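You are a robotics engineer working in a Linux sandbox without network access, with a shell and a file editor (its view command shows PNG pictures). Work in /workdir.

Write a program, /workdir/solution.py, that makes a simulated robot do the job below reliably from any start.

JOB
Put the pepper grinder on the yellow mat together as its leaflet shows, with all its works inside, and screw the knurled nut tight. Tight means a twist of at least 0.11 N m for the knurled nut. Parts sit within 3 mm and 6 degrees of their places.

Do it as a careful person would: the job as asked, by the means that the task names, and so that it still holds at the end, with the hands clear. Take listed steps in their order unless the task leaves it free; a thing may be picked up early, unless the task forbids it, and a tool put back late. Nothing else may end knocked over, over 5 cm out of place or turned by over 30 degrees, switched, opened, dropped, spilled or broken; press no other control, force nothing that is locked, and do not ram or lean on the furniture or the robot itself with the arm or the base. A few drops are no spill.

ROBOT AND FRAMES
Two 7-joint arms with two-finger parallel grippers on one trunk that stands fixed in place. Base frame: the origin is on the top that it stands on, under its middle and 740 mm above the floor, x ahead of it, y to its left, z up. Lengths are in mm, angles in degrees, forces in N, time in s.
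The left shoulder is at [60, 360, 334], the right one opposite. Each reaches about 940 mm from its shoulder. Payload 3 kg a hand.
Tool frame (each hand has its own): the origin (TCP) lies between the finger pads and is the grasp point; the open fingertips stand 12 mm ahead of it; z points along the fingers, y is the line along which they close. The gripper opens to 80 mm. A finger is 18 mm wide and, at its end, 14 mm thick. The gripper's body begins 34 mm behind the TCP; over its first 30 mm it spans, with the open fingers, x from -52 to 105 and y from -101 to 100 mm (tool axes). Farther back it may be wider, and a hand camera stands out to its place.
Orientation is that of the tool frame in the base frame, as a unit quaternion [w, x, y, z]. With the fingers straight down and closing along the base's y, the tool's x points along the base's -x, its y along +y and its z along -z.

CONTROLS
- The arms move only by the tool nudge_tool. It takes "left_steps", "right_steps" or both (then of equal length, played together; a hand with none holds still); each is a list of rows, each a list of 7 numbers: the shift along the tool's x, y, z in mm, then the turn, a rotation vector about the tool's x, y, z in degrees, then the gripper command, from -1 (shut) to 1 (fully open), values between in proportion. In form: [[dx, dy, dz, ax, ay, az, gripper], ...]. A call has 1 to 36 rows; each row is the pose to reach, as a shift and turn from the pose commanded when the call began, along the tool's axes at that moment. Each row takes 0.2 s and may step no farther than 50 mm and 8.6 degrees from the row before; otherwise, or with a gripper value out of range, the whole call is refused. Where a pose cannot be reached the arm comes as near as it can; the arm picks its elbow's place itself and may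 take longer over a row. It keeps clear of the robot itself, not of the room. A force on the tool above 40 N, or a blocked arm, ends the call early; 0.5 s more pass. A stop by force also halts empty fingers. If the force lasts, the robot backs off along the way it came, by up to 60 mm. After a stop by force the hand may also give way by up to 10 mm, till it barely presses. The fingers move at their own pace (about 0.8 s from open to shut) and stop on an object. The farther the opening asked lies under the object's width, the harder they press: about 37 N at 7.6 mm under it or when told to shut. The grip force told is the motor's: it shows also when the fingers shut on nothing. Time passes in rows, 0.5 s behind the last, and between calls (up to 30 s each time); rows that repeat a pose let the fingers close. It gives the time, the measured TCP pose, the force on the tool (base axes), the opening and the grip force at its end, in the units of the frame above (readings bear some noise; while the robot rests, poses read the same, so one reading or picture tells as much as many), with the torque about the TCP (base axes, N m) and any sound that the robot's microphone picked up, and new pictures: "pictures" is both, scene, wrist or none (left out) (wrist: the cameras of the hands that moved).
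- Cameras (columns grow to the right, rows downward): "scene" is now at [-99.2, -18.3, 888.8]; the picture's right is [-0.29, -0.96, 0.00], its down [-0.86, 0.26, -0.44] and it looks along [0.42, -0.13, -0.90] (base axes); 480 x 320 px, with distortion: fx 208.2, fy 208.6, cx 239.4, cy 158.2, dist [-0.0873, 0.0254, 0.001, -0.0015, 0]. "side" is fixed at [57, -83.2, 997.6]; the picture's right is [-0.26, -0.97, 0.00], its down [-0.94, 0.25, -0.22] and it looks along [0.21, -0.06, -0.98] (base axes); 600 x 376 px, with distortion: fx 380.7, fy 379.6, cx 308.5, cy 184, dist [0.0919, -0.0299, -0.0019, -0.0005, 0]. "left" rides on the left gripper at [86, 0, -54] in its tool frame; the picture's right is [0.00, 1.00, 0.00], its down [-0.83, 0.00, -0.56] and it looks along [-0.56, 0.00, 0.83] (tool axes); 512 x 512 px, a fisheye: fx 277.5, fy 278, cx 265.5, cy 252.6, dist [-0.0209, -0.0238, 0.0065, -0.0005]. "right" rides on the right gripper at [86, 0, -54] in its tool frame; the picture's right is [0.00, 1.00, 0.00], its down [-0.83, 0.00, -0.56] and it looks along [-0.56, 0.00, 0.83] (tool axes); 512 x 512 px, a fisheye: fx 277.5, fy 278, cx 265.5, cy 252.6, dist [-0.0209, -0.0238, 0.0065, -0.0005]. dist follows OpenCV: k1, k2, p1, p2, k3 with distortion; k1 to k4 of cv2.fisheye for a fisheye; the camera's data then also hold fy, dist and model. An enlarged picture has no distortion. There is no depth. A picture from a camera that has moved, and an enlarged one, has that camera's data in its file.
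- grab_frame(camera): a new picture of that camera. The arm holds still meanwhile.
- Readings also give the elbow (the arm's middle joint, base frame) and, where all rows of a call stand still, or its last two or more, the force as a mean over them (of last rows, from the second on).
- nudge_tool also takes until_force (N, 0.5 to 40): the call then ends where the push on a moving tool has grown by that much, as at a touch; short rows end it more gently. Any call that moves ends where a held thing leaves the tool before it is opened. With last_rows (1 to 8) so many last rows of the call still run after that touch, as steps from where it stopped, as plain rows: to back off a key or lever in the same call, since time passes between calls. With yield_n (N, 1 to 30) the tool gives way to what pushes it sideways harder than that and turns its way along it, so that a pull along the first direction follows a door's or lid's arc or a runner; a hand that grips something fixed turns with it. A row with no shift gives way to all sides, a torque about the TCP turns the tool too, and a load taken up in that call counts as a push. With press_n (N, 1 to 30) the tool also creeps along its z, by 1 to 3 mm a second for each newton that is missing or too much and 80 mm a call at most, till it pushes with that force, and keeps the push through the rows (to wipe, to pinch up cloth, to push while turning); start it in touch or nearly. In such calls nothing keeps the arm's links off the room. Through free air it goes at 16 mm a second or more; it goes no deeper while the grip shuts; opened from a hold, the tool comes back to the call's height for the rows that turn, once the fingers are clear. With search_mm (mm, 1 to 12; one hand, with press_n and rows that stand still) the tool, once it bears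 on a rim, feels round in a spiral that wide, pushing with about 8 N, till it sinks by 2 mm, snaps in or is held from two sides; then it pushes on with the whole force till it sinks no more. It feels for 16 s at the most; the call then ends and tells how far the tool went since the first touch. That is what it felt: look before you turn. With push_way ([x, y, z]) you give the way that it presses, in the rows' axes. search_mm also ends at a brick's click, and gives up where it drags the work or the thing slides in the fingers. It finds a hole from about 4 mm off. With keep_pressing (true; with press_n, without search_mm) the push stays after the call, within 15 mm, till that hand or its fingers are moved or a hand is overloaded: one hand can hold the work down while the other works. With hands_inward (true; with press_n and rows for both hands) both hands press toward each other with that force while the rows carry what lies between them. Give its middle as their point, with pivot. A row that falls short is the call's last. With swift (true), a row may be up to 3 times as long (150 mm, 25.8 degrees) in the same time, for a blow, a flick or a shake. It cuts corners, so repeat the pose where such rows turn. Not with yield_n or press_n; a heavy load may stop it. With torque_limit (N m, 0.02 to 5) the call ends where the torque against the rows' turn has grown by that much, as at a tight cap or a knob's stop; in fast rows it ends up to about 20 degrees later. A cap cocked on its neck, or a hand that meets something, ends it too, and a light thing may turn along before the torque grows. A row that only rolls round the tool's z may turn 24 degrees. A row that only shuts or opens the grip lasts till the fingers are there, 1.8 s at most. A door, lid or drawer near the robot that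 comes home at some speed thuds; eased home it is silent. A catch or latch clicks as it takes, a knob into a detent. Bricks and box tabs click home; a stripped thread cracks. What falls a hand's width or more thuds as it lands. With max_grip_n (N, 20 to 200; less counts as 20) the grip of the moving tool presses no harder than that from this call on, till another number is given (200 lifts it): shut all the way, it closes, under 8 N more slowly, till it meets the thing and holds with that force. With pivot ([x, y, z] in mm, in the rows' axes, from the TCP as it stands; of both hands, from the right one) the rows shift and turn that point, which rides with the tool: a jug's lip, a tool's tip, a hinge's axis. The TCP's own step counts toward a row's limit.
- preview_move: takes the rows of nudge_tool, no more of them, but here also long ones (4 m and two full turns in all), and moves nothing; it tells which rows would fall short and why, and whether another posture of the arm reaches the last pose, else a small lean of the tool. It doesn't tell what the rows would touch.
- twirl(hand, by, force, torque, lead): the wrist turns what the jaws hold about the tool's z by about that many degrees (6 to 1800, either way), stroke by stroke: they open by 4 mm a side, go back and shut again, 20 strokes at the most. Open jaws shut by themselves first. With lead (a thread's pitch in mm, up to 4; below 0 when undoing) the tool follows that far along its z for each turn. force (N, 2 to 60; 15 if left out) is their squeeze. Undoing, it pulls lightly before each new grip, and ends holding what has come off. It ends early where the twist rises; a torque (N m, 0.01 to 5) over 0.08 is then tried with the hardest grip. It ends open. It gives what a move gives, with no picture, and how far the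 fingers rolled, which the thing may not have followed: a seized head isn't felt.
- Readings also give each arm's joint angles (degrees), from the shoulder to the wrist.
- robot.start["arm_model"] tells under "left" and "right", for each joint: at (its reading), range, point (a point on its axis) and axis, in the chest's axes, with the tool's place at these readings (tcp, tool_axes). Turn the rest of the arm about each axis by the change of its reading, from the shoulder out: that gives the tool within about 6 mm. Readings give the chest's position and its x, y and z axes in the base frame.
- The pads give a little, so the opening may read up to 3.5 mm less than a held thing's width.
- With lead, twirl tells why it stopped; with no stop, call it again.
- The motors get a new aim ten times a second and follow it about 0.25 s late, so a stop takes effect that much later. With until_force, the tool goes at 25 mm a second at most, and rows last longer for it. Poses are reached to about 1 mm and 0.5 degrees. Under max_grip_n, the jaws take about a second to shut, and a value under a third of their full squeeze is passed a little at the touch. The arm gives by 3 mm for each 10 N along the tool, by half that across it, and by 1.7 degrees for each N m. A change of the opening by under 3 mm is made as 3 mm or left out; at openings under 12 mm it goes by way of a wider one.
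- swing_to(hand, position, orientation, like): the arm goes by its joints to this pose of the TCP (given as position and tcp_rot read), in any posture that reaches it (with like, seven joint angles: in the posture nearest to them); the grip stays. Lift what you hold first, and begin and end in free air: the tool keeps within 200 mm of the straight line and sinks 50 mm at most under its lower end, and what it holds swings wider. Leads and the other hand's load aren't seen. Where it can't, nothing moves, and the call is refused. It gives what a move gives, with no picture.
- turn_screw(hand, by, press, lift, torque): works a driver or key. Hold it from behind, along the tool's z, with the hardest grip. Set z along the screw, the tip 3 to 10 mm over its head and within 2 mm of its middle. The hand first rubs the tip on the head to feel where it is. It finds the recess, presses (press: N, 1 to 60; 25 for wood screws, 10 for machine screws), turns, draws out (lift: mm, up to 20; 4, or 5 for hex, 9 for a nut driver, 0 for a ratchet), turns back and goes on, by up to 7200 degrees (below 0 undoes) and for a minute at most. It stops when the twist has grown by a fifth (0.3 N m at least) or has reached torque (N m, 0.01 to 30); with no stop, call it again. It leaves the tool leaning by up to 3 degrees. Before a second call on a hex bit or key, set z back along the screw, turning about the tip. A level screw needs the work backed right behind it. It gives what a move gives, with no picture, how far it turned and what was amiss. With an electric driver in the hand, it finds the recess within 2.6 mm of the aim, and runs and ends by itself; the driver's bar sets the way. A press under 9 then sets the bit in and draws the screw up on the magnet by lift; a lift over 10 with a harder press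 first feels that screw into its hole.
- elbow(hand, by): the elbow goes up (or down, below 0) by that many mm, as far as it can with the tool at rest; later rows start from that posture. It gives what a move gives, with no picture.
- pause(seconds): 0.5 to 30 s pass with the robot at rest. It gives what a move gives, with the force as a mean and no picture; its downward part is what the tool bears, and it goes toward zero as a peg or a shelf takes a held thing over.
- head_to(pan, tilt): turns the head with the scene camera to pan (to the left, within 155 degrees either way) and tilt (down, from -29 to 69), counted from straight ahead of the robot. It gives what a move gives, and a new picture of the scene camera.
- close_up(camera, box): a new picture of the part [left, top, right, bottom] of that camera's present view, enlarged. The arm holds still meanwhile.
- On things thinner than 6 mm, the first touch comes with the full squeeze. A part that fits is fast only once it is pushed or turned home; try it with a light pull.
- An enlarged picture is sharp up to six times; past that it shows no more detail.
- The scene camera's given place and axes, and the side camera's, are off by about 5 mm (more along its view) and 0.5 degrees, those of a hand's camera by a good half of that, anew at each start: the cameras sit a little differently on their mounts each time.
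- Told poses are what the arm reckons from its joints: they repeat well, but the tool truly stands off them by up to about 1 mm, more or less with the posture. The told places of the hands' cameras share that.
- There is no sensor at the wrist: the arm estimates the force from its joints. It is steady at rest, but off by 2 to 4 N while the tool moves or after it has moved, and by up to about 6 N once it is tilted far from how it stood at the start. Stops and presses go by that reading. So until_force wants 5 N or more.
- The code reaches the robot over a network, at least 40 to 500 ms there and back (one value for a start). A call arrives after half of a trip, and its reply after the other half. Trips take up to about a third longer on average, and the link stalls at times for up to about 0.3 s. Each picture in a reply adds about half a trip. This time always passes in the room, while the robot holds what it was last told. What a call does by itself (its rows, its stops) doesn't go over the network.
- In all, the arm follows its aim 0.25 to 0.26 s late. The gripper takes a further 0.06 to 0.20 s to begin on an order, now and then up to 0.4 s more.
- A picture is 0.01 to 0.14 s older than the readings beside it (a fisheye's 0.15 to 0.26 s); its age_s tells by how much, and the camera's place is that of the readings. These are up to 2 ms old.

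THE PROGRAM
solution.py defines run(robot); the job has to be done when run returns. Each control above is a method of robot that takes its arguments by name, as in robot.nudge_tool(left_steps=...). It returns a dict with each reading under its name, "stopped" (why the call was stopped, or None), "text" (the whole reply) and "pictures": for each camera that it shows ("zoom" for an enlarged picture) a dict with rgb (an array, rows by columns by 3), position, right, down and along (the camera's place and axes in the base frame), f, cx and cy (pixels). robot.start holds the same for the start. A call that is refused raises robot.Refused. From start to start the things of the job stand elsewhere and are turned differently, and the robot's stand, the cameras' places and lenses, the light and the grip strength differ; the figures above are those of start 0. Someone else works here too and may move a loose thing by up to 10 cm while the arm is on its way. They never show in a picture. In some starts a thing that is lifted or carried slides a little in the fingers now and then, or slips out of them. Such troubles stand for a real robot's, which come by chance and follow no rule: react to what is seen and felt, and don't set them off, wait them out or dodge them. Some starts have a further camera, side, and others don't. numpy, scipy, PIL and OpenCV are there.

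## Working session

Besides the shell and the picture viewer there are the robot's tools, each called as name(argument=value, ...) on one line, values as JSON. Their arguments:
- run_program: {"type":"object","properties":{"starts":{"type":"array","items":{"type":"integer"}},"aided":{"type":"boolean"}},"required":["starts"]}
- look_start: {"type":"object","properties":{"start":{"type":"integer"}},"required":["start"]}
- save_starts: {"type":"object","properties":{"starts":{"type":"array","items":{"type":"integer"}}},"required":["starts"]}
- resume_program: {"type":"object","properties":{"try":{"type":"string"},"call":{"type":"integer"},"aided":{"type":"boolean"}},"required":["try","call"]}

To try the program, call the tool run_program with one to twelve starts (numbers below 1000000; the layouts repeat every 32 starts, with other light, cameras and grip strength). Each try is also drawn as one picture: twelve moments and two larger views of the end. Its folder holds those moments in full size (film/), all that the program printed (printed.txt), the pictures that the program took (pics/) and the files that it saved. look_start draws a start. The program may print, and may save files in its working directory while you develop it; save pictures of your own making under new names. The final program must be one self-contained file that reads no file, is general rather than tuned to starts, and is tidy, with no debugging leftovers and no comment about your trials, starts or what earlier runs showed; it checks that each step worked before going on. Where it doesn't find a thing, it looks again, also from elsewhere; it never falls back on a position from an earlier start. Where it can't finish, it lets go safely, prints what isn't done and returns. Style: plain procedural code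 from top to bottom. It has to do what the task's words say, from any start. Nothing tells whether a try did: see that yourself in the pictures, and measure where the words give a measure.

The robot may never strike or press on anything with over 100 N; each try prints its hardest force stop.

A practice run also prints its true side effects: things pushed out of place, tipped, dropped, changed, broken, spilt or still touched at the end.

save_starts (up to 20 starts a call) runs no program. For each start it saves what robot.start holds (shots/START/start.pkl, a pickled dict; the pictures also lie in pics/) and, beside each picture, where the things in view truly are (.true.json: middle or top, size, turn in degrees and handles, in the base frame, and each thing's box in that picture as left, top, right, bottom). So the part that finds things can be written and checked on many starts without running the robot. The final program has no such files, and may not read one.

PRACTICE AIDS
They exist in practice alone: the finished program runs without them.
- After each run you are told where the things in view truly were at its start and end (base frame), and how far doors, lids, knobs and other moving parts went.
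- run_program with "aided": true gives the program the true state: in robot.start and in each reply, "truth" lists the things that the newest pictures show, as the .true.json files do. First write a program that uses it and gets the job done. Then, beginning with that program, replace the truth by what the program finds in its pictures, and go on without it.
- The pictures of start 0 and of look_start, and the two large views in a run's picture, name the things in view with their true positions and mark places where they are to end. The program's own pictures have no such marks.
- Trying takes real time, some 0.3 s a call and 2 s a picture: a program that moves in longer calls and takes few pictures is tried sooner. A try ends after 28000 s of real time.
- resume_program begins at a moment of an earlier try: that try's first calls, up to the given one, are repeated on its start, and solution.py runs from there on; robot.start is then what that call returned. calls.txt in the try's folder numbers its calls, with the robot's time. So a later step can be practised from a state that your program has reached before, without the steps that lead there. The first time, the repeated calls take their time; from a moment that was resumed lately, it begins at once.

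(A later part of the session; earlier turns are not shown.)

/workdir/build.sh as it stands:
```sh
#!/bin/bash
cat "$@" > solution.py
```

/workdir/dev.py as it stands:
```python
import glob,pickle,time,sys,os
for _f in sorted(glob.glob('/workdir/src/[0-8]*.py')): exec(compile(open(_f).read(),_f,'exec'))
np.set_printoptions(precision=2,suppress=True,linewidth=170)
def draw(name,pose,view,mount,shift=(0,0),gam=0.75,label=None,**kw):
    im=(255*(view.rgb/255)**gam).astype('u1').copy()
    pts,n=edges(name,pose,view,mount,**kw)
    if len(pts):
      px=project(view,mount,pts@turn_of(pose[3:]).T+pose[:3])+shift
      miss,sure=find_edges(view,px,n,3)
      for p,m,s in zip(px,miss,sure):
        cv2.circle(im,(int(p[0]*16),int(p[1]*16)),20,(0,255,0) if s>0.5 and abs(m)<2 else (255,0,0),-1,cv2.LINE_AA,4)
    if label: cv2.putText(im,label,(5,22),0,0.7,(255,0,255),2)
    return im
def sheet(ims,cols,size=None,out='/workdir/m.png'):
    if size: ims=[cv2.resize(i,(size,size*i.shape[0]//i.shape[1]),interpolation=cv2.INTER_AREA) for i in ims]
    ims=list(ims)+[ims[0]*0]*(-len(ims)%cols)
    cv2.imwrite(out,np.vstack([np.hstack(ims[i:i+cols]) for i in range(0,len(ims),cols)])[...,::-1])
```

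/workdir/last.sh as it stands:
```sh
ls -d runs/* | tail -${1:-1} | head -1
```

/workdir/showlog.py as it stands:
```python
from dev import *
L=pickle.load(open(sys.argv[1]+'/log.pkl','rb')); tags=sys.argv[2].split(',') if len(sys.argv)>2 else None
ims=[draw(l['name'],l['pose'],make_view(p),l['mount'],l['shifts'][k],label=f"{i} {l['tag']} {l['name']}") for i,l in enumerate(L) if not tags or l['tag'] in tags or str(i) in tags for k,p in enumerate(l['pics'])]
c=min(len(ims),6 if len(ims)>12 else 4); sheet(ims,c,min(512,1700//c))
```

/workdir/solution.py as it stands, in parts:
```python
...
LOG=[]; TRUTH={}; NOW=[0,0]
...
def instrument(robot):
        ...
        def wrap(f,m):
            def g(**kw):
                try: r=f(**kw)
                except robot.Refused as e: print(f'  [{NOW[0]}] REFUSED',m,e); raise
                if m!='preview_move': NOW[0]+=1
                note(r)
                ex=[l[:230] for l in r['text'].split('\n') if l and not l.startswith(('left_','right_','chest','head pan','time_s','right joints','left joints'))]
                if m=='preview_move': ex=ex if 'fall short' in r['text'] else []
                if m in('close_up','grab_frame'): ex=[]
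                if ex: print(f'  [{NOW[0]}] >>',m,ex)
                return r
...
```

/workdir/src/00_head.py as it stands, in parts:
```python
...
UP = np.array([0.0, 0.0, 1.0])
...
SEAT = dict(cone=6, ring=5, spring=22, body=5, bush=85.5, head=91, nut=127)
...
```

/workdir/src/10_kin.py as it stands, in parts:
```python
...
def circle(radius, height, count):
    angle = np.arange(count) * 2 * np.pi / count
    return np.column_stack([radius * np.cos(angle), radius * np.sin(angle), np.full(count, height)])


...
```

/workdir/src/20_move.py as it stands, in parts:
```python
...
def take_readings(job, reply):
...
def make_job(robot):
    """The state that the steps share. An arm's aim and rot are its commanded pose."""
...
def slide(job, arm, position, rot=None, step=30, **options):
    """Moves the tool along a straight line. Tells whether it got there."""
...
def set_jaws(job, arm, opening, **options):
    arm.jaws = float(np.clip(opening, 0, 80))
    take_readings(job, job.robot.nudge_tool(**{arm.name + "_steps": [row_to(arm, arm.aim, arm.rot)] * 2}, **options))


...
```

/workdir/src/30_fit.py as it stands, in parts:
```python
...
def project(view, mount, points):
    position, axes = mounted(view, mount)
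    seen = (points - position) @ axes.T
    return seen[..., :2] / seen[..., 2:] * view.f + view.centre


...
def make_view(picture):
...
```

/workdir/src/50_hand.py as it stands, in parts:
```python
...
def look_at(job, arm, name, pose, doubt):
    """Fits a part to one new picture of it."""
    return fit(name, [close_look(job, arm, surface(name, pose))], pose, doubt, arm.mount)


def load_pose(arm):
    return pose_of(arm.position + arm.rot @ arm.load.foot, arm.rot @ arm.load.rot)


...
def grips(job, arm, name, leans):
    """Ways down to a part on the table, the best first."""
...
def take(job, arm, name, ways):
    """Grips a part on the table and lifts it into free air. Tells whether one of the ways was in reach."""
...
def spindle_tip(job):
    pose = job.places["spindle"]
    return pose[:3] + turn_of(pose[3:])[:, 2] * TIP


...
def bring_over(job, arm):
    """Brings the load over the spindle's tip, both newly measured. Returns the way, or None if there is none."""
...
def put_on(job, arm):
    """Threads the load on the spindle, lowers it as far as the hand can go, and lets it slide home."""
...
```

run_program(starts=[14], aided=true)

```text
start 14: the program crashed; ended at 106 s after 73 calls; force stops 0; side effects: none; picture: runs/014_start14/film.png
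truly, at the start (base frame, mm): grinder spindle middle [467.0, -200.0, 67.0], turned -18.0 degrees; grinding cone middle [362.0, -141.0, 9.0], turned 144.0 degrees; grinding ring middle [279.0, -173.0, 9.0], turned 59.0 degrees; grinder spring middle [285.0, -269.0, 10.0], turned 138.0 degrees; grinder body middle [465.0, -74.0, 43.0], turned 87.0 degrees; guide bush middle [337.0, -89.0, 6.0], turned 99.0 degrees; grinder head middle [369.0, -308.0, 18.0], turned -91.0 degrees; knurled nut middle [365.0, -371.0, 9.0], turned -119.0 degrees; leaflet middle [640.0, -197.0, 133.0], turned -90.0 degrees; cheese slate middle [425.0, 95.0, 7.0], turned -90.0 degrees; goat cheese box middle [425.0, 180.0, 14.0], turned -80.0 degrees
truly, at the end (base frame, mm): grinder spindle middle [467.0, -200.0, 67.0], turned -18.0 degrees; grinding cone middle [467.0, -199.0, 15.0], turned 162.0 degrees; grinding ring middle [467.0, -200.0, 15.0], turned 39.0 degrees; grinder spring middle [387.0, -157.0, 7.0], turned 154.0 degrees; grinder body middle [465.0, -74.0, 43.0], turned 87.0 degrees; guide bush middle [337.0, -89.0, 6.0], turned 99.0 degrees; grinder head middle [369.0, -308.0, 18.0], turned -91.0 degrees; knurled nut middle [365.0, -371.0, 9.0], turned -119.0 degrees; leaflet middle [640.0, -197.0, 133.0], turned -90.0 degrees; cheese slate middle [425.0, 95.0, 7.0], turned -90.0 degrees; gauze panel middle [346.0, 450.0, 48.0], turned -90.0 degrees; gauze panel middle [388.0, 450.0, 48.0], turned -90.0 degrees; gauze panel middle [304.0, 450.0, 48.0], turned -90.0 degrees; cheese safe frame middle [328.0, 295.0, 57.0], turned -90.0 degrees; goat cheese box middle [425.0, 180.0, 14.0], turned -80.0 degrees; gauze panel middle [262.0, 450.0, 48.0], turned -90.0 degrees
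08203
  [31] enter #0 of 56 lean -12 cost 1.6 gap 38 [ 279.   -173.     15.57] [ 39. -28.   2. 163.   0.  56.  -3.]
  [33] fit 7 take ring [ 278.89 -174.08    0.3    -0.      0.     59.1 ] d [-0.11 -1.08 -0.   -0.    0.    0.1 ] found [0.85]
  [39] fit 8 check_load ring [ 285.17 -168.27  200.47   -0.24    0.2    58.96] d [-0.18 -0.83 -0.33 -0.24  0.2  -0.14] found [0.88]
  [40] enter #0 of 18 lean  cost 0.0 gap 39 [ 466.65 -199.49  101.99] [ 26.   5.  -7. 128.  -0.  58.  -4.]
  [44] fit 9 bring_over spindle [ 466.33 -200.24    0.97   -0.01   -0.01  -17.81] d [-0.   -0.11  1.51  0.01 -0.03  0.37] found [0.89 0.89]
  [45] fit 10 check_load ring [ 507.76 -162.26  148.31    0.1    -0.25   38.88] d [ 0.38 -0.12  0.35  0.1  -0.25 -0.08] found [0.86]
DBG insert (0, 0, 0) depth 47.055514782422705 of 46.999980847603524 [ 2.3  0.2 -2.8]
  [51] fit 11 put_on ring [ 466.29 -200.7     5.78   -0.12    0.19  -17.77] d [-0.04 -0.45  0.78 -0.12  0.19  0.04] found [0.83]
spring
planned in 0.37138986587524414
  [53] enter #0 of 9 lean -25 cost 4.6 gap 24 [ 285.   -269.     16.54] [ 70. -31. -35. 161. -40.  69. -29.]
  [55] fit 12 take spring [ 285.59 -270.04    0.32   -0.     -0.    138.14] d [ 0.59 -1.04  0.02 -0.   -0.    0.14] found [0.83]
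  [61] fit 13 check_load spring [ 328.74 -233.14  201.92    0.26   -0.54  137.96] d [-0.05  0.02  0.41  0.26 -0.54 -0.18] found [0.71]
  [62] >> swing_to ['heard: thud', 'stopped (right hand): the held thing left the tool; the commanded pose is now the measured one']
  [63] enter #1 of 18 lean  cost 0.0 gap 34 [ 466.27 -200.52  101.54] [ 25.  10.  -3. 121.  -4.  74. -10.]
  [67] fit 14 bring_over spindle [ 466.51 -200.43    1.03   -0.05   -0.04  -17.86] d [ 0.18 -0.19  0.06 -0.04 -0.02 -0.05] found [0.84 0.9 ]
Traceback (most recent call last):
  File "solution.py", line 707, in run
    try: run2(robot)
         ~~~~^^^^^^^
  File "solution.py", line 728, in run2
    assert put_on(job,arm)
           ~~~~~~^^^^^^^^^
  File "solution.py", line 642, in put_on
    way = bring_over(job, arm)
  File "solution.py", line 631, in bring_over
    check_load(job, arm)
    ~~~~~~~~~~^^^^^^^^^^
  File "solution.py", line 507, in check_load
    raise Retry(f"the {name} is not in the hand")
<run_path>.Retry: the spring is not in the hand
```

```bash
cd /workdir && cut -c1-200 $(./last.sh)/printed.txt | head -60
```

```text
  [7] fit 0 run2 spindle [ 466.3  -200.06    0.3    -0.      0.    -18.18] d [-0.7  -0.06  0.   -0.    0.   -0.18] found [0.9  0.9  0.92]
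  [7] fit 1 run2 spindle [ 466.29 -200.07    0.3    -0.      0.    -18.2 ] d [-0.01 -0.01 -0.   -0.    0.   -0.02] found [0.9  0.91 0.92]
mount [-3.82  0.13 -0.46  0.38  0.06 -0.  ]
cone
planned in 0.5011594295501709
  [9] enter #0 of 46 lean 0 cost 0.2 gap 19 [ 362.  -141.    14.3] [ 36. -19.  -0. 159.  -0.  41.  57.]
  [11] fit 2 take cone [ 361.18 -141.8     0.25   -0.     -0.    143.7 ] d [-0.82 -0.8  -0.05 -0.   -0.   -0.3 ] found [0.65]
  [17] fit 3 check_load cone [ 361.75 -141.6   197.9    -0.27   -0.43  145.76] d [-0.36 -0.4  -2.05 -0.27 -0.43  2.06] found [0.68]
  [18] enter #0 of 4 lean  cost 0.0 gap 40 [ 466.11 -199.58  103.2 ] [ 18.  -0.  -2. 137.   0.  43.  21.]
  [22] fit 4 bring_over spindle [ 466.33 -200.13   -0.54   -0.03    0.02  -18.18] d [ 0.04 -0.07 -0.84 -0.02  0.02  0.02] found [0.9  0.86]
  [23] fit 5 check_load cone [ 533.44 -187.99  147.7     0.06    0.34  162.69] d [-0.04  0.   -1.4   0.06  0.34  0.89] found [0.67]
DBG insert (0, 0, 0) depth 46.850888054330056 of 46.99999945833818 [ 1.6 -2.3 -0.7]
  [29] fit 6 put_on cone [ 466.59 -199.87    6.74   -0.06   -0.03  -18.33] d [ 0.25  0.27  0.74 -0.06 -0.03 -0.15] found [0.52]
ring
planned in 0.4875965118408203
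  [31] enter #0 of 56 lean -12 cost 1.6 gap 38 [ 279.   -173.     15.57] [ 39. -28.   2. 163.   0.  56.  -3.]
  [33] fit 7 take ring [ 278.89 -174.08    0.3    -0.      0.     59.1 ] d [-0.11 -1.08 -0.   -0.    0.    0.1 ] found [0.85]
  [39] fit 8 check_load ring [ 285.17 -168.27  200.47   -0.24    0.2    58.96] d [-0.18 -0.83 -0.33 -0.24  0.2  -0.14] found [0.88]
  [40] enter #0 of 18 lean  cost 0.0 gap 39 [ 466.65 -199.49  101.99] [ 26.   5.  -7. 128.  -0.  58.  -4.]
  [44] fit 9 bring_over spindle [ 466.33 -200.24    0.97   -0.01   -0.01  -17.81] d [-0.   -0.11  1.51  0.01 -0.03  0.37] found [0.89 0.89]
  [45] fit 10 check_load ring [ 507.76 -162.26  148.31    0.1    -0.25   38.88] d [ 0.38 -0.12  0.35  0.1  -0.25 -0.08] found [0.86]
DBG insert (0, 0, 0) depth 47.055514782422705 of 46.999980847603524 [ 2.3  0.2 -2.8]
  [51] fit 11 put_on ring [ 466.29 -200.7     5.78   -0.12    0.19  -17.77] d [-0.04 -0.45  0.78 -0.12  0.19  0.04] found [0.83]
spring
planned in 0.37138986587524414
  [53] enter #0 of 9 lean -25 cost 4.6 gap 24 [ 285.   -269.     16.54] [ 70. -31. -35. 161. -40.  69. -29.]
  [55] fit 12 take spring [ 285.59 -270.04    0.32   -0.     -0.    138.14] d [ 0.59 -1.04  0.02 -0.   -0.    0.14] found [0.83]
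  [61] fit 13 check_load spring [ 328.74 -233.14  201.92    0.26   -0.54  137.96] d [-0.05  0.02  0.41  0.26 -0.54 -0.18] found [0.71]
  [62] >> swing_to ['heard: thud', 'stopped (right hand): the held thing left the tool; the commanded pose is now the measured one']
  [63] enter #1 of 18 lean  cost 0.0 gap 34 [ 466.27 -200.52  101.54] [ 25.  10.  -3. 121.  -4.  74. -10.]
  [67] fit 14 bring_over spindle [ 466.51 -200.43    1.03   -0.05   -0.04  -17.86] d [ 0.18 -0.19  0.06 -0.04 -0.02 -0.05] found [0.84 0.9 ]
Traceback (most recent call last):
  File "solution.py", line 707, in run
    try: run2(robot)
         ~~~~^^^^^^^
  File "solution.py", line 728, in run2
    assert put_on(job,arm)
           ~~~~~~^^^^^^^^^
  File "solution.py", line 642, in put_on
    way = bring_over(job, arm)
  File "solution.py", line 631, in bring_over
    check_load(job, arm)
    ~~~~~~~~~~^^^^^^^^^^
  File "solution.py", line 507, in check_load
    raise Retry(f"the {name} is not in the hand")
<run_path>.Retry: the spring is not in the hand
```

```bash
cd /workdir && sed -i "s/if m!='preview_move': NOW\[0\]+=1/NOW[0]+=1/" src/85_dbg.txt && ./build.sh src/00* src/10* src/20* src/30* src/50* src/85_dbg.txt src/90_test.py
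```

```text
(no output)
```

run_program(starts=[14], aided=true)

```text
start 14: the program crashed; ended at 266 s after 164 calls; force stops 0; side effects: pm head is still touched; picture: runs/015_start14/film.png
truly, at the start (base frame, mm): grinder spindle middle [467.0, -200.0, 67.0], turned -18.0 degrees; grinding cone middle [362.0, -141.0, 9.0], turned 144.0 degrees; grinding ring middle [279.0, -173.0, 9.0], turned 59.0 degrees; grinder spring middle [285.0, -269.0, 10.0], turned 138.0 degrees; grinder body middle [465.0, -74.0, 43.0], turned 87.0 degrees; guide bush middle [337.0, -89.0, 6.0], turned 99.0 degrees; grinder head middle [369.0, -308.0, 18.0], turned -91.0 degrees; knurled nut middle [365.0, -371.0, 9.0], turned -119.0 degrees; leaflet middle [640.0, -197.0, 133.0], turned -90.0 degrees; cheese slate middle [425.0, 95.0, 7.0], turned -90.0 degrees; goat cheese box middle [425.0, 180.0, 14.0], turned -80.0 degrees
truly, at the end (base frame, mm): grinder spindle middle [467.0, -199.0, 67.0], turned -16.0 degrees; grinding cone middle [467.0, -199.0, 15.0], turned 166.0 degrees; grinding ring middle [467.0, -200.0, 15.0], turned 38.0 degrees; grinder spring middle [466.0, -199.0, 33.0], turned 60.0 degrees; grinder body middle [467.0, -199.0, 49.0], turned -132.0 degrees; guide bush middle [466.0, -199.0, 96.0], turned -82.0 degrees; grinder head middle [467.0, -201.0, 156.0], turned -114.0 degrees; knurled nut middle [365.0, -371.0, 9.0], turned -119.0 degrees; leaflet middle [640.0, -197.0, 133.0], turned -90.0 degrees; cheese slate middle [425.0, 95.0, 7.0], turned -90.0 degrees; gauze panel middle [346.0, 450.0, 48.0], turned -90.0 degrees; gauze panel middle [388.0, 450.0, 48.0], turned -90.0 degrees; gauze panel middle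 [304.0, 450.0, 48.0], turned -90.0 degrees; cheese safe frame middle [328.0, 295.0, 57.0], turned -90.0 degrees; gauze panel middle [262.0, 450.0, 48.0], turned -90.0 degrees; cheese safe roof middle [290.0, 132.0, 16.0], turned -90.0 degrees
 2. 128.  -2.  59.  -5.]
  [144] fit 29 bring_over spindle [ 465.95 -200.13    0.73   -0.03   -0.02  -17.74] d [-0.06 -0.11  0.17  0.01 -0.    0.61] found [0.76 0.65]
  [145] fit 30 check_load head [ 504.43 -160.33  149.14   -0.16   -0.09 -108.39] d [-0.2   0.05 -0.4  -0.16 -0.09 -0.04] found [0.94]
  [148] >> nudge_tool ["stopped in row 19 (right hand): the force on the tool changed by as much as was asked; the commanded pose now lies on the row's line, as far along as the tool got"]
DBG insert (0, 0, 0) depth 40.58593228009063 of 42.99996159212148 [2.5 0.7 1.8]
  [151] >> nudge_tool ["stopped in row 19 (right hand): the force on the tool changed by as much as was asked; the commanded pose now lies on the row's line, as far along as the tool got"]
DBG insert (0, 0, 0) depth 40.785932280090634 of 42.99996159212148 [ 1.4 -1.2 -0.7]
  [154] >> nudge_tool ["stopped in row 11 (right hand): the force on the tool changed by as much as was asked; the commanded pose now lies on the row's line, as far along as the tool got"]
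DBG insert (1.2, 0, 3) depth 17.68593228009064 of 42.99996159212148 [ 0.9 -1.9  1.1]
  [157] >> nudge_tool ["stopped in row 19 (right hand): the force on the tool changed by as much as was asked; the commanded pose now lies on the row's line, as far along as the tool got"]
DBG insert (-1.2, 0, -3) depth 40.88593228009063 of 42.99996159212148 [ 2.5 -1.5  0.9]
  [160] >> nudge_tool ["stopped in row 16 (right hand): the force on the tool changed by as much as was asked; the commanded pose now lies on the row's line, as far along as the tool got"]
DBG insert (0, 1.2, 6) depth 30.38593228009063 of 42.99996159212148 [ 1.3 -1.4  1.1]
  [163] >> nudge_tool ["stopped in row 11 (right hand): the force on the tool changed by as much as was asked; the commanded pose now lies on the row's line, as far along as the tool got"]
DBG insert (0, -1.2, -6) depth 17.68593228009064 of 42.99996159212148 [ 0.5  0.4 -1.2]
Traceback (most recent call last):
  File "solution.py", line 707, in run
    try: run2(robot)
         ~~~~^^^^^^^
  File "solution.py", line 728, in run2
    assert put_on(job,arm)
           ~~~~~~^^^^^^^^^
  File "solution.py", line 655, in put_on
    raise GiveUp(f"the {name} doesn't go on")
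<run_path>.GiveUp: the head doesn't go on
```

```bash
cd /workdir && cut -c1-200 $(./last.sh)/printed.txt | head -28
```

```text
  [7] fit 0 run2 spindle [ 466.3  -200.08    0.3    -0.      0.    -17.95] d [-0.7  -0.08 -0.   -0.    0.    0.05] found [0.94 0.9  0.92]
  [7] fit 1 run2 spindle [ 466.29 -200.08    0.3    -0.      0.    -17.95] d [-0.01 -0.   -0.   -0.    0.    0.  ] found [0.94 0.9  0.92]
mount [-3.74 -0.05 -0.65  0.41  0.08 -0.02]
cone
planned in 0.4400765895843506
  [10] enter #0 of 46 lean 0 cost 0.2 gap 19 [ 362.  -141.    14.3] [ 35. -19.   1. 159.  -0.  41.  57.]
  [12] fit 2 take cone [ 361.33 -141.38    0.37    0.      0.    143.71] d [-0.67 -0.38  0.07  0.    0.   -0.29] found [0.59]
  [18] fit 3 check_load cone [ 361.51 -141.29  200.6     0.07   -0.02  143.68] d [-0.11 -0.32 -0.47  0.07 -0.02 -0.03] found [0.66]
  [20] enter #0 of 4 lean  cost 0.0 gap 40 [ 466.37 -199.74  103.7 ] [ 19.   0.  -3. 137.  -0.  42.  20.]
  [24] fit 4 bring_over spindle [ 466.13 -200.      0.45   -0.01   -0.    -17.96] d [-0.16  0.08  0.15 -0.01 -0.   -0.01] found [0.91 0.9 ]
  [25] fit 5 check_load cone [ 533.28 -184.47  149.59    0.33    0.22  162.4 ] d [-0.04 -0.02  0.19  0.33  0.22  0.35] found [0.64]
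DBG insert (0, 0, 0) depth 44.658377337478896 of 44.99999981591915 [ 1.1 -1.7 -0.4]
  [29] >> nudge_tool ['heard: thud']
  [31] fit 6 put_on cone [ 465.94 -200.31    5.66    0.04   -0.2   -19.08] d [-0.19 -0.31 -0.34  0.04 -0.2  -1.12] found [0.48]
ring
planned in 0.46726512908935547
  [34] enter #0 of 56 lean -12 cost 1.6 gap 38 [ 279.   -173.     15.57] [ 39. -28.   2. 163.  -0.  57.  -3.]
  [36] fit 7 take ring [ 278.52 -174.27   -0.     -0.      0.     59.07] d [-0.48 -1.27 -0.3  -0.    0.    0.07] found [0.86]
  [42] fit 8 check_load ring [ 285.56 -166.53  200.88   -0.27    0.11   59.55] d [-0.06 -0.46  0.39 -0.27  0.11  0.48] found [0.86]
  [44] enter #0 of 18 lean  cost 0.0 gap 39 [ 466.65 -199.49  103.17] [ 27.   6.  -7. 128.   0.  58.  -4.]
  [48] fit 9 bring_over spindle [ 466.11 -200.35    0.83   -0.06   -0.03  -18.16] d [-0.02 -0.34  0.38 -0.04 -0.03 -0.2 ] found [0.94 0.89]
  [49] fit 10 check_load ring [ 506.77 -162.19  149.13    0.04    0.15   39.53] d [-0.02 -0.07  0.05  0.04  0.15 -0.02] found [0.87]
DBG insert (0, 0, 0) depth 45.90376375650732 of 45.999995689281775 [ 3.5 -0.1 -1.7]
  [55] fit 11 put_on ring [ 466.9  -200.74    5.41   -0.15    0.36  -18.  ] d [ 0.79 -0.39  0.41 -0.15  0.36  0.16] found [0.81]
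spring
planned in 0.3570594787597656
  [58] enter #0 of 9 lean -25 cost 4.6 gap 24 [ 285.   -269.     16.54] [ 70. -32. -35. 161. -40.  69. -29.]
  [60] fit 12 take spring [ 285.64 -270.31    0.33   -0.     -0.    138.15] d [ 0.64 -1.31  0.03 -0.   -0.    0.15] found [0.83]
```

```bash
cd /workdir && cut -c1-200 $(./last.sh)/printed.txt | sed -n 29,66p; python3 showlog.py $(./last.sh) put_on,29,30,22,24,25
```

```text
  [66] fit 13 check_load spring [ 328.82 -233.61  200.4     0.42   -0.64  137.81] d [ 0.33 -0.26 -0.32  0.42 -0.64 -0.34] found [0.77]
  [68] enter #0 of 18 lean  cost 0.0 gap 39 [ 466.41 -200.15  101.13] [ 21.  10.  -3. 122.   3.  74.   3.]
  [72] fit 14 bring_over spindle [ 466.06 -200.51    0.59   -0.09   -0.04  -18.4 ] d [-0.06 -0.16 -0.24 -0.03 -0.01 -0.24] found [0.82 0.89]
  [73] fit 15 check_load spring [ 495.97 -174.71  149.96    0.     -0.77   58.25] d [ 0.37 -0.32  0.15  0.   -0.77  0.44] found [0.71]
DBG insert (0, 0, 0) depth 50.334125632242916 of 49.999913821254594 [ 1.7 -0.9  0.7]
  [79] fit 16 put_on spring [ 465.88 -200.38   22.52    0.16   -0.29  -18.4 ] d [-0.18  0.13  0.52  0.16 -0.29  0.  ] found [0.68]
body
planned in 0.5149416923522949
  [82] enter #0 of 93 lean 0 cost 0.0 gap 27 [465.  -74.   85.3] [  34.   -6.    1.  133.    0.   53. -172.]
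  [84] fit 17 take body [464.61 -74.07   0.14  -0.     0.    87.03] d [-0.39 -0.07 -0.16 -0.    0.    0.03] found [0.93]
  [90] fit 18 check_load body [464.56 -74.45 199.67   0.1    0.04  86.94] d [-0.4   0.22 -0.27  0.1   0.04 -0.09] found [0.96]
  [92] enter #0 of 16 lean  cost 0.0 gap 38 [ 465.69 -200.2   103.42] [ 15.  -8.   0. 135.   0.  53.  28.]
  [96] fit 19 bring_over spindle [ 466.02 -200.11    0.59   -0.06   -0.    -18.29] d [-0.03  0.39 -0.    0.03  0.03  0.12] found [0.94 0.9 ]
  [97] fit 20 check_load body [ 534.52 -197.8   149.37    0.07   -0.2  -133.13] d [ 0.15 -0.1  -0.1   0.07 -0.2  -0.07] found [0.96]
DBG insert (0, 0, 0) depth 116.62133916158311 of 115.99980978047506 [ 2.   1.5 -0.9]
  [103] fit 21 put_on body [ 466.08 -199.99    6.27    0.11    0.35  -18.37] d [ 0.06  0.12  1.27  0.11  0.35 -0.09] found [0.89]
bush
planned in 0.5561795234680176
  [106] enter #0 of 92 lean 0 cost 0.0 gap 40 [337.  -89.   14.8] [  45.  -17.   -0.  156.   -0.   40. -129.]
  [108] fit 22 take bush [337.14 -89.03   0.02  -0.    -0.    99.19] d [ 0.14 -0.03 -0.28 -0.   -0.    0.19] found [0.98]
  [114] fit 23 check_load bush [336.41 -89.68 200.07   0.02  -0.15  99.36] d [-0.97 -0.35 -1.15  0.02 -0.15  0.17] found [0.91]
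  [116] enter #0 of 18 lean  cost 0.0 gap 40 [ 465.29 -200.5   105.21] [ 16.  -0.  -0. 138.  -0.  42.  22.]
  [120] fit 24 bring_over spindle [ 466.01 -200.02    0.56   -0.04   -0.01  -18.35] d [-0.01  0.09 -0.03  0.02 -0.01 -0.06] found [0.8  0.77]
  [121] fit 25 check_load bush [ 534.7  -189.57  147.88    0.01   -0.49  -80.53] d [ 0.27 -0.76 -1.1   0.01 -0.49  0.11] found [0.93]
DBG insert (0, 0, 0) depth 44.38646109892997 of 44.49991857740382 [ 1.8 -0.2  0.4]
  [127] fit 26 put_on bush [ 466.43 -199.87   89.75   -0.12    0.06  -18.37] d [ 0.42  0.15  4.25 -0.12  0.06 -0.02] found [0.68]
head
planned in 0.4774601459503174
  [130] enter #0 of 62 lean -12 cost 1.3 gap 25 [ 369.   -308.     19.57] [ 17. -26.  -5. 162. -10.  55. -25.]
  [132] fit 27 take head [ 368.95 -308.83    0.11   -0.      0.    -91.12] d [-0.05 -0.83 -0.19 -0.    0.   -0.12] found [0.93]
  [138] fit 28 check_load head [ 369.55 -308.9   200.65    0.18   -0.27  -91.26] d [ 0.54 -0.3   0.14  0.18 -0.27 -0.14] found [0.94]
  [140] enter #0 of 4 lean  cost 0.0 gap 39 [ 465.68 -199.55  110.31] [ 18.   5.   2. 128.  -2.  59.  -5.]
  [144] fit 29 bring_over spindle [ 465.95 -200.13    0.73   -0.03   -0.02  -17.74] d [-0.06 -0.11  0.17  0.01 -0.    0.61] found [0.76 0.65]
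  [145] fit 30 check_load head [ 504.43 -160.33  149.14   -0.16   -0.09 -108.39] d [-0.2   0.05 -0.4  -0.16 -0.09 -0.04] found [0.94]
  [148] >> nudge_tool ["stopped in row 19 (right hand): the force on the tool changed by as much as was asked; the commanded pose now lies on the row's line, as far along as the tool got"]
DBG insert (0, 0, 0) depth 40.58593228009063 of 42.99996159212148 [2.5 0.7 1.8]
  [151] >> nudge_tool ["stopped in row 19 (right hand): the force on the tool changed by as much as was asked; the commanded pose now lies on the row's line, as far along as the tool got"]
DBG insert (0, 0, 0) depth 40.785932280090634 of 42.99996159212148 [ 1.4 -1.2 -0.7]
```

View /workdir/m.png

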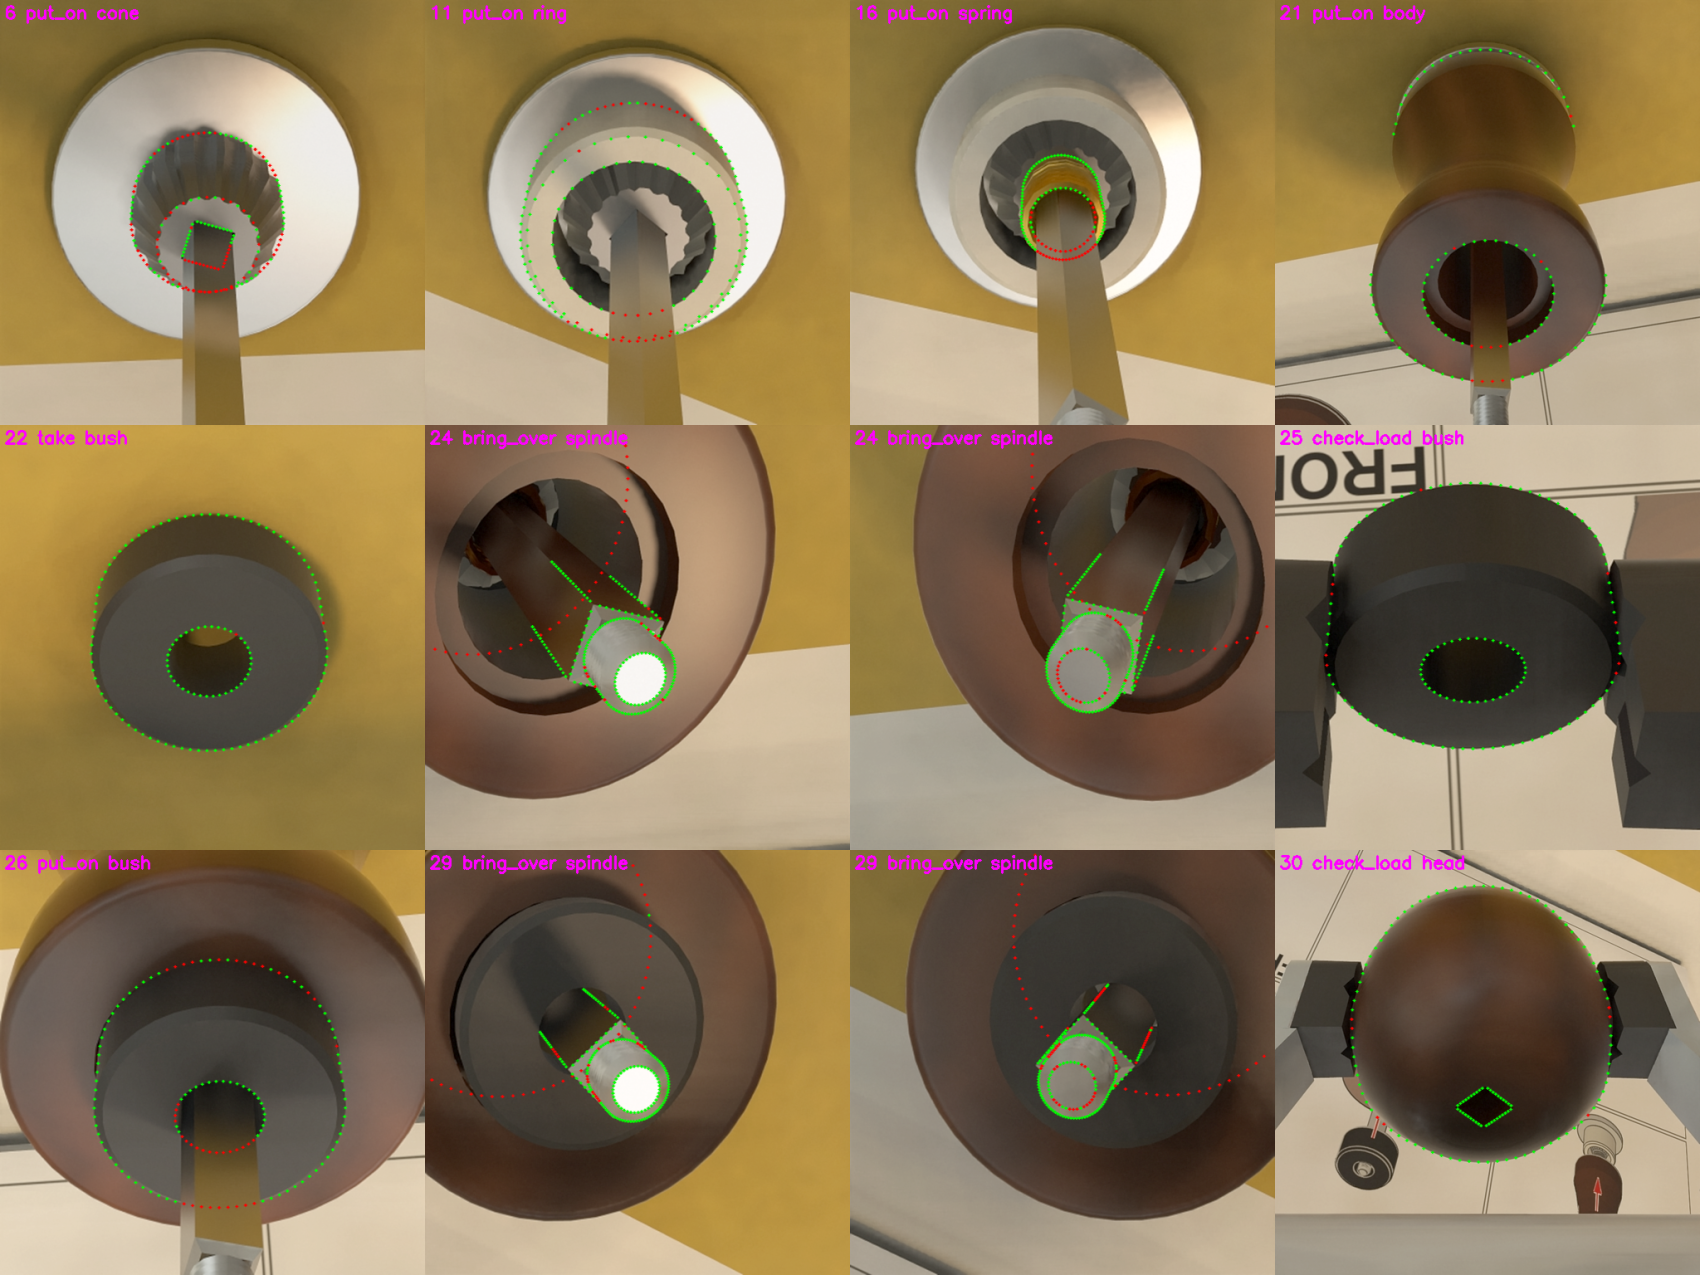

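```bash
cd /workdir && cat > t2.py <<'EOF'
from dev import *
L=pickle.load(open('runs/015_start14/log.pkl','rb'))
ims=[]
for i,k,P in ((21,0,L[21]['pose']),(24,0,L[21]['pose']),(24,1,L[21]['pose']),(17,0,L[17]['pose'])):
    l=L[i]; v=make_view(l['pics'][k]); im=cv2.resize((255*(v.rgb/255)**.55).astype('u1'),None,fx=2,fy=2,interpolation=cv2.INTER_CUBIC)
    for r,h,c in ((13.85,86,(0,255,0)),(13.85,83,(255,0,0)),(13.85,80.5,(0,0,255)),(11.5,83,(255,0,255)),(11.5,80.5,(0,255,255))):
        for p in project(v,l['mount'],circle(r,h,40)+P[:3])*2+.5: cv2.circle(im,(int(p[0]*16),int(p[1]*16)),24,c,-1,cv2.LINE_AA,4)
    ims.append(im)
sheet(ims,2,850)
EOF
python3 t2.py
```

```text
(no output)
```

View /workdir/m.png

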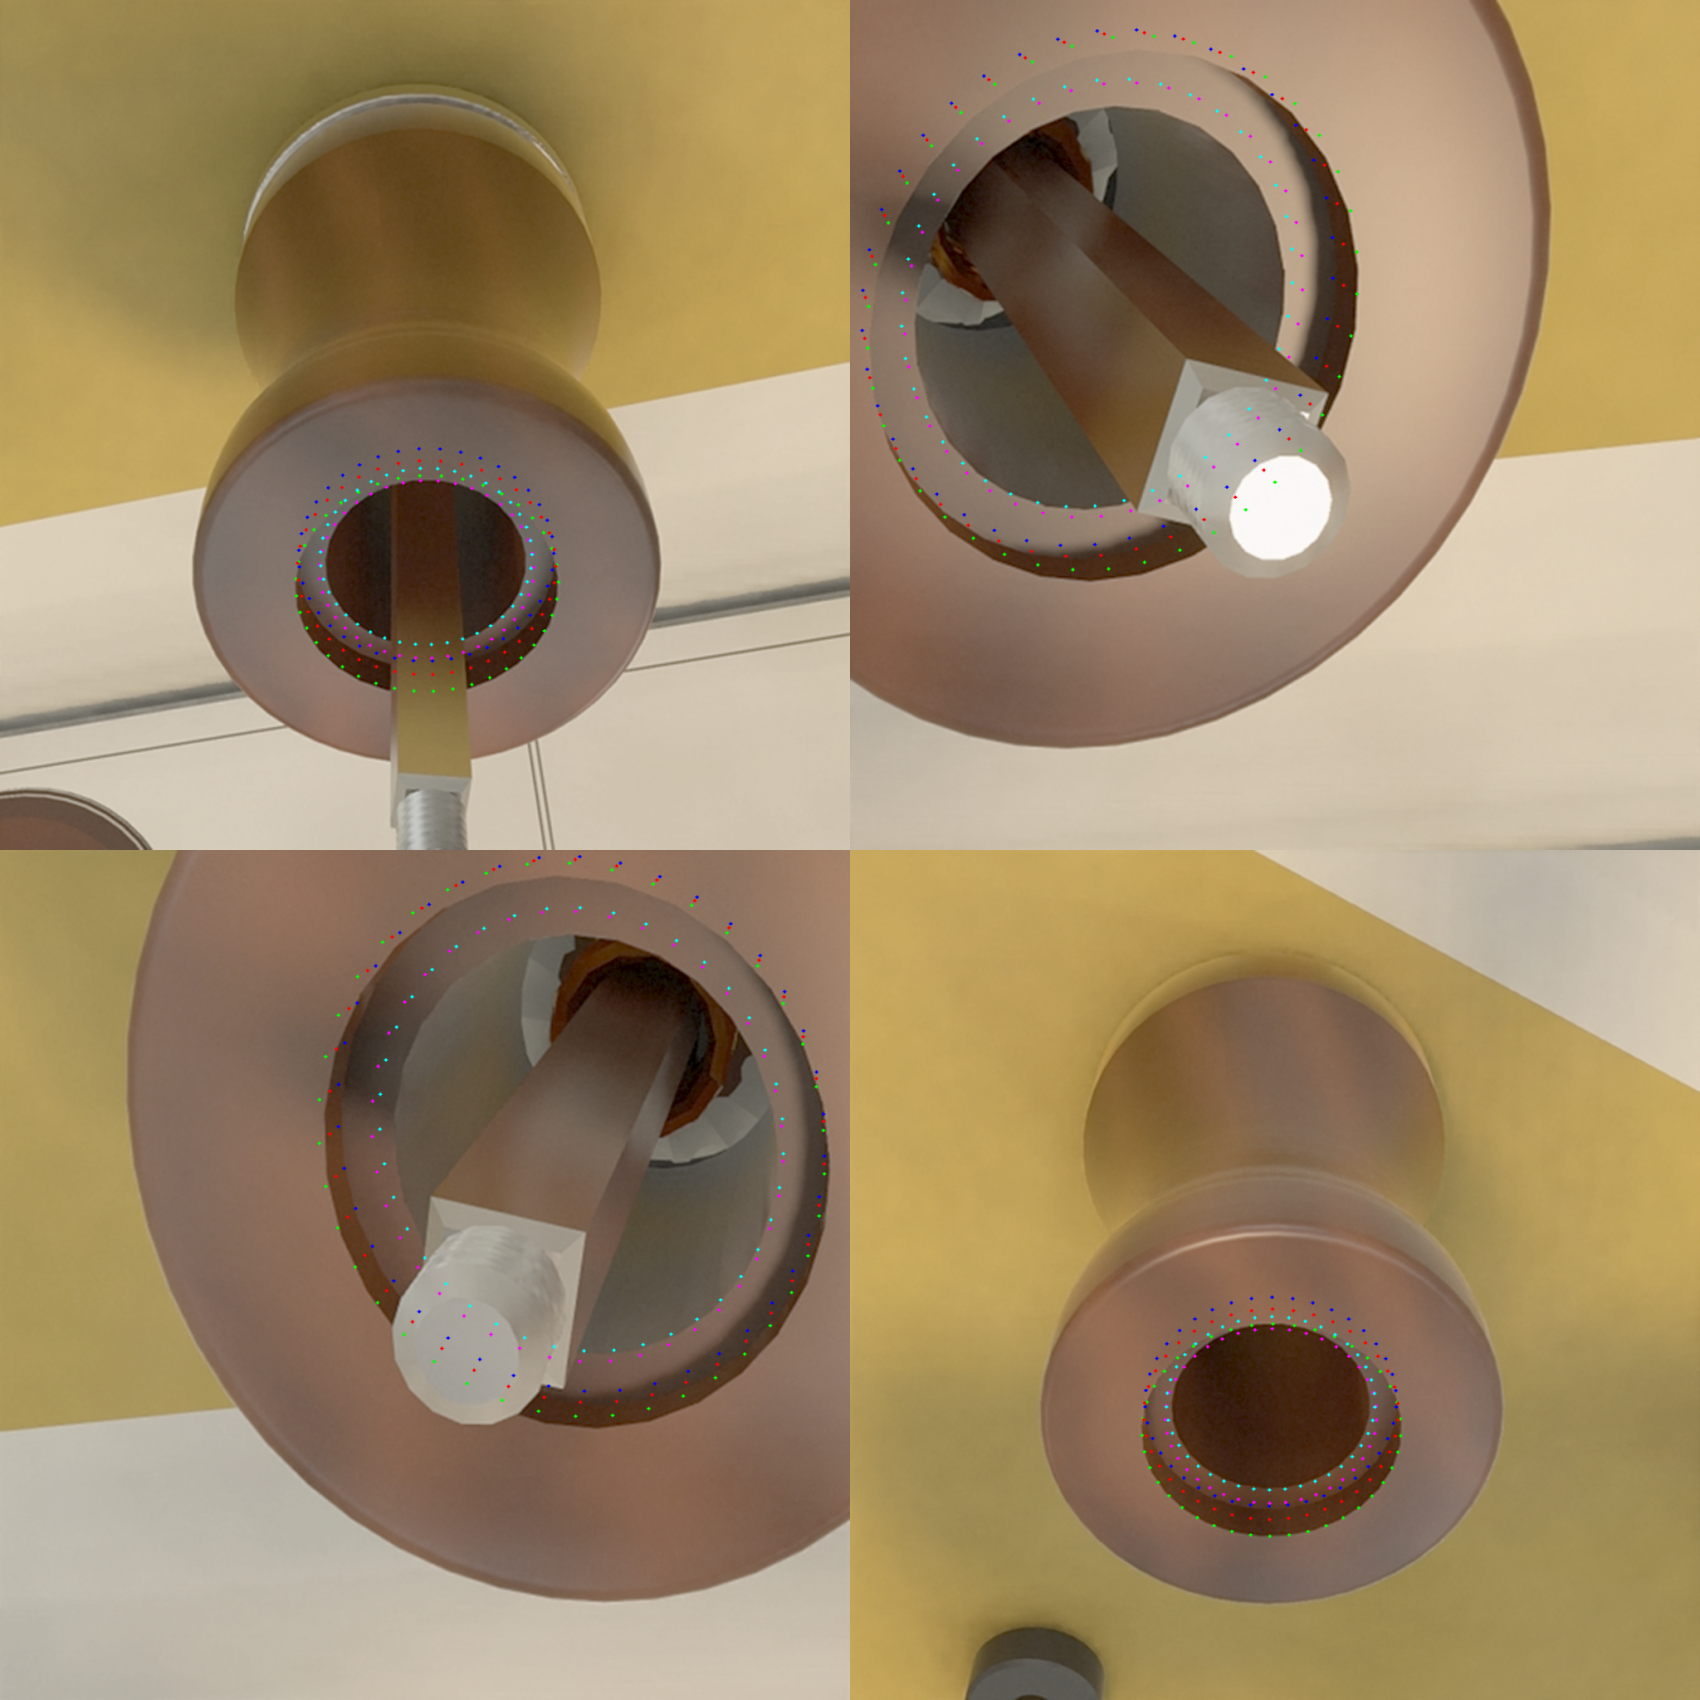

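```bash
cd /workdir && sed -n 120,130p runs/015_start14/calls.txt; cat > src/92_res.py <<'EOF'
def run(robot):
  instrument(robot)
  try: run2(robot)
  finally: pickle.dump(LOG,open('log.pkl','wb'))
def run2(robot):
    print(sorted(robot.start.keys()))
    st=pickle.load(open('/workdir/shots/14/start.pkl','rb')); now=robot.start
    job=make_job(SimpleNamespace(start=st)); job.robot=robot; take_readings(job,now); job.leaflet_x=535
    arm=job.arms['right']; arm.aim,arm.rot=arm.position,arm.measured_rot; arm.jaws=45
    arm.mount=np.array([-3.74,-0.05,-0.65,0.41,0.08,-0.02])
    job.places=dict(spindle=np.array([466.01,-200.02,0.56,0,0,-18.3]),head=np.array([369,-308,.3,0,0,-91.]),nut=np.array([365,-371,.3,0,0,0]))
    sp=job.places['spindle']; g=np.array([*sp[:2],89,0,0,0]); up=np.array([*sp[:2],162])
    look_at(job,arm,'bush',g,[.7,.7,3,1,1,3])
    set_jaws(job,arm,13); print(arm.opening,arm.force)
    for f in (6,12,18,24,30):
        ok=slide(job,arm,[*sp[:2],118]); f0=arm.force.copy()
        ok=slide(job,arm,[*sp[:2],96],step=1.5,until_force=f); print(f,ok,'bush foot',arm.position[2]-12-11.4,arm.force-f0)
    slide(job,arm,up); set_jaws(job,arm,45)
    look_at(job,arm,'bush',g-[0,0,2.5,0,0,0],[.7,.7,3,1,1,3])
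    slide(job,arm,up+50*UP)
    SEAT['head']=92
    assert take(job,arm,'head',grips(job,arm,'head',(0,-12)))
    assert put_on(job,arm)
    assert take(job,arm,'nut',grips(job,arm,'nut',(0,)))
    way=bring_over(job,arm)
    tip=spindle_tip(job)-arm.rot@arm.load.foot
    slide(job,arm,tip+3*UP)
    ok=slide(job,arm,tip-8*UP,step=1.5,until_force=6); print(ok,'depth',tip[2]-arm.position[2],arm.force)
    look_at(job,arm,'nut',load_pose(arm),[1,1,1,1,1,1])
    slide(job,arm,arm.aim); print('last call',NOW[0],arm.aim,arm.rot,arm.load)
EOF
./build.sh src/00* src/10* src/20* src/30* src/50* src/85_dbg.txt src/92_res.py
```

```text
120 189.3 s close_up
121 189.6 s close_up
122 191.0 s nudge_tool
123 191.8 s nudge_tool
124 196.2 s nudge_tool
125 197.6 s nudge_tool
126 199.1 s nudge_tool
127 199.2 s close_up
128 200.5 s nudge_tool
129 202.9 s swing_to
130 203.0 s preview_move
```

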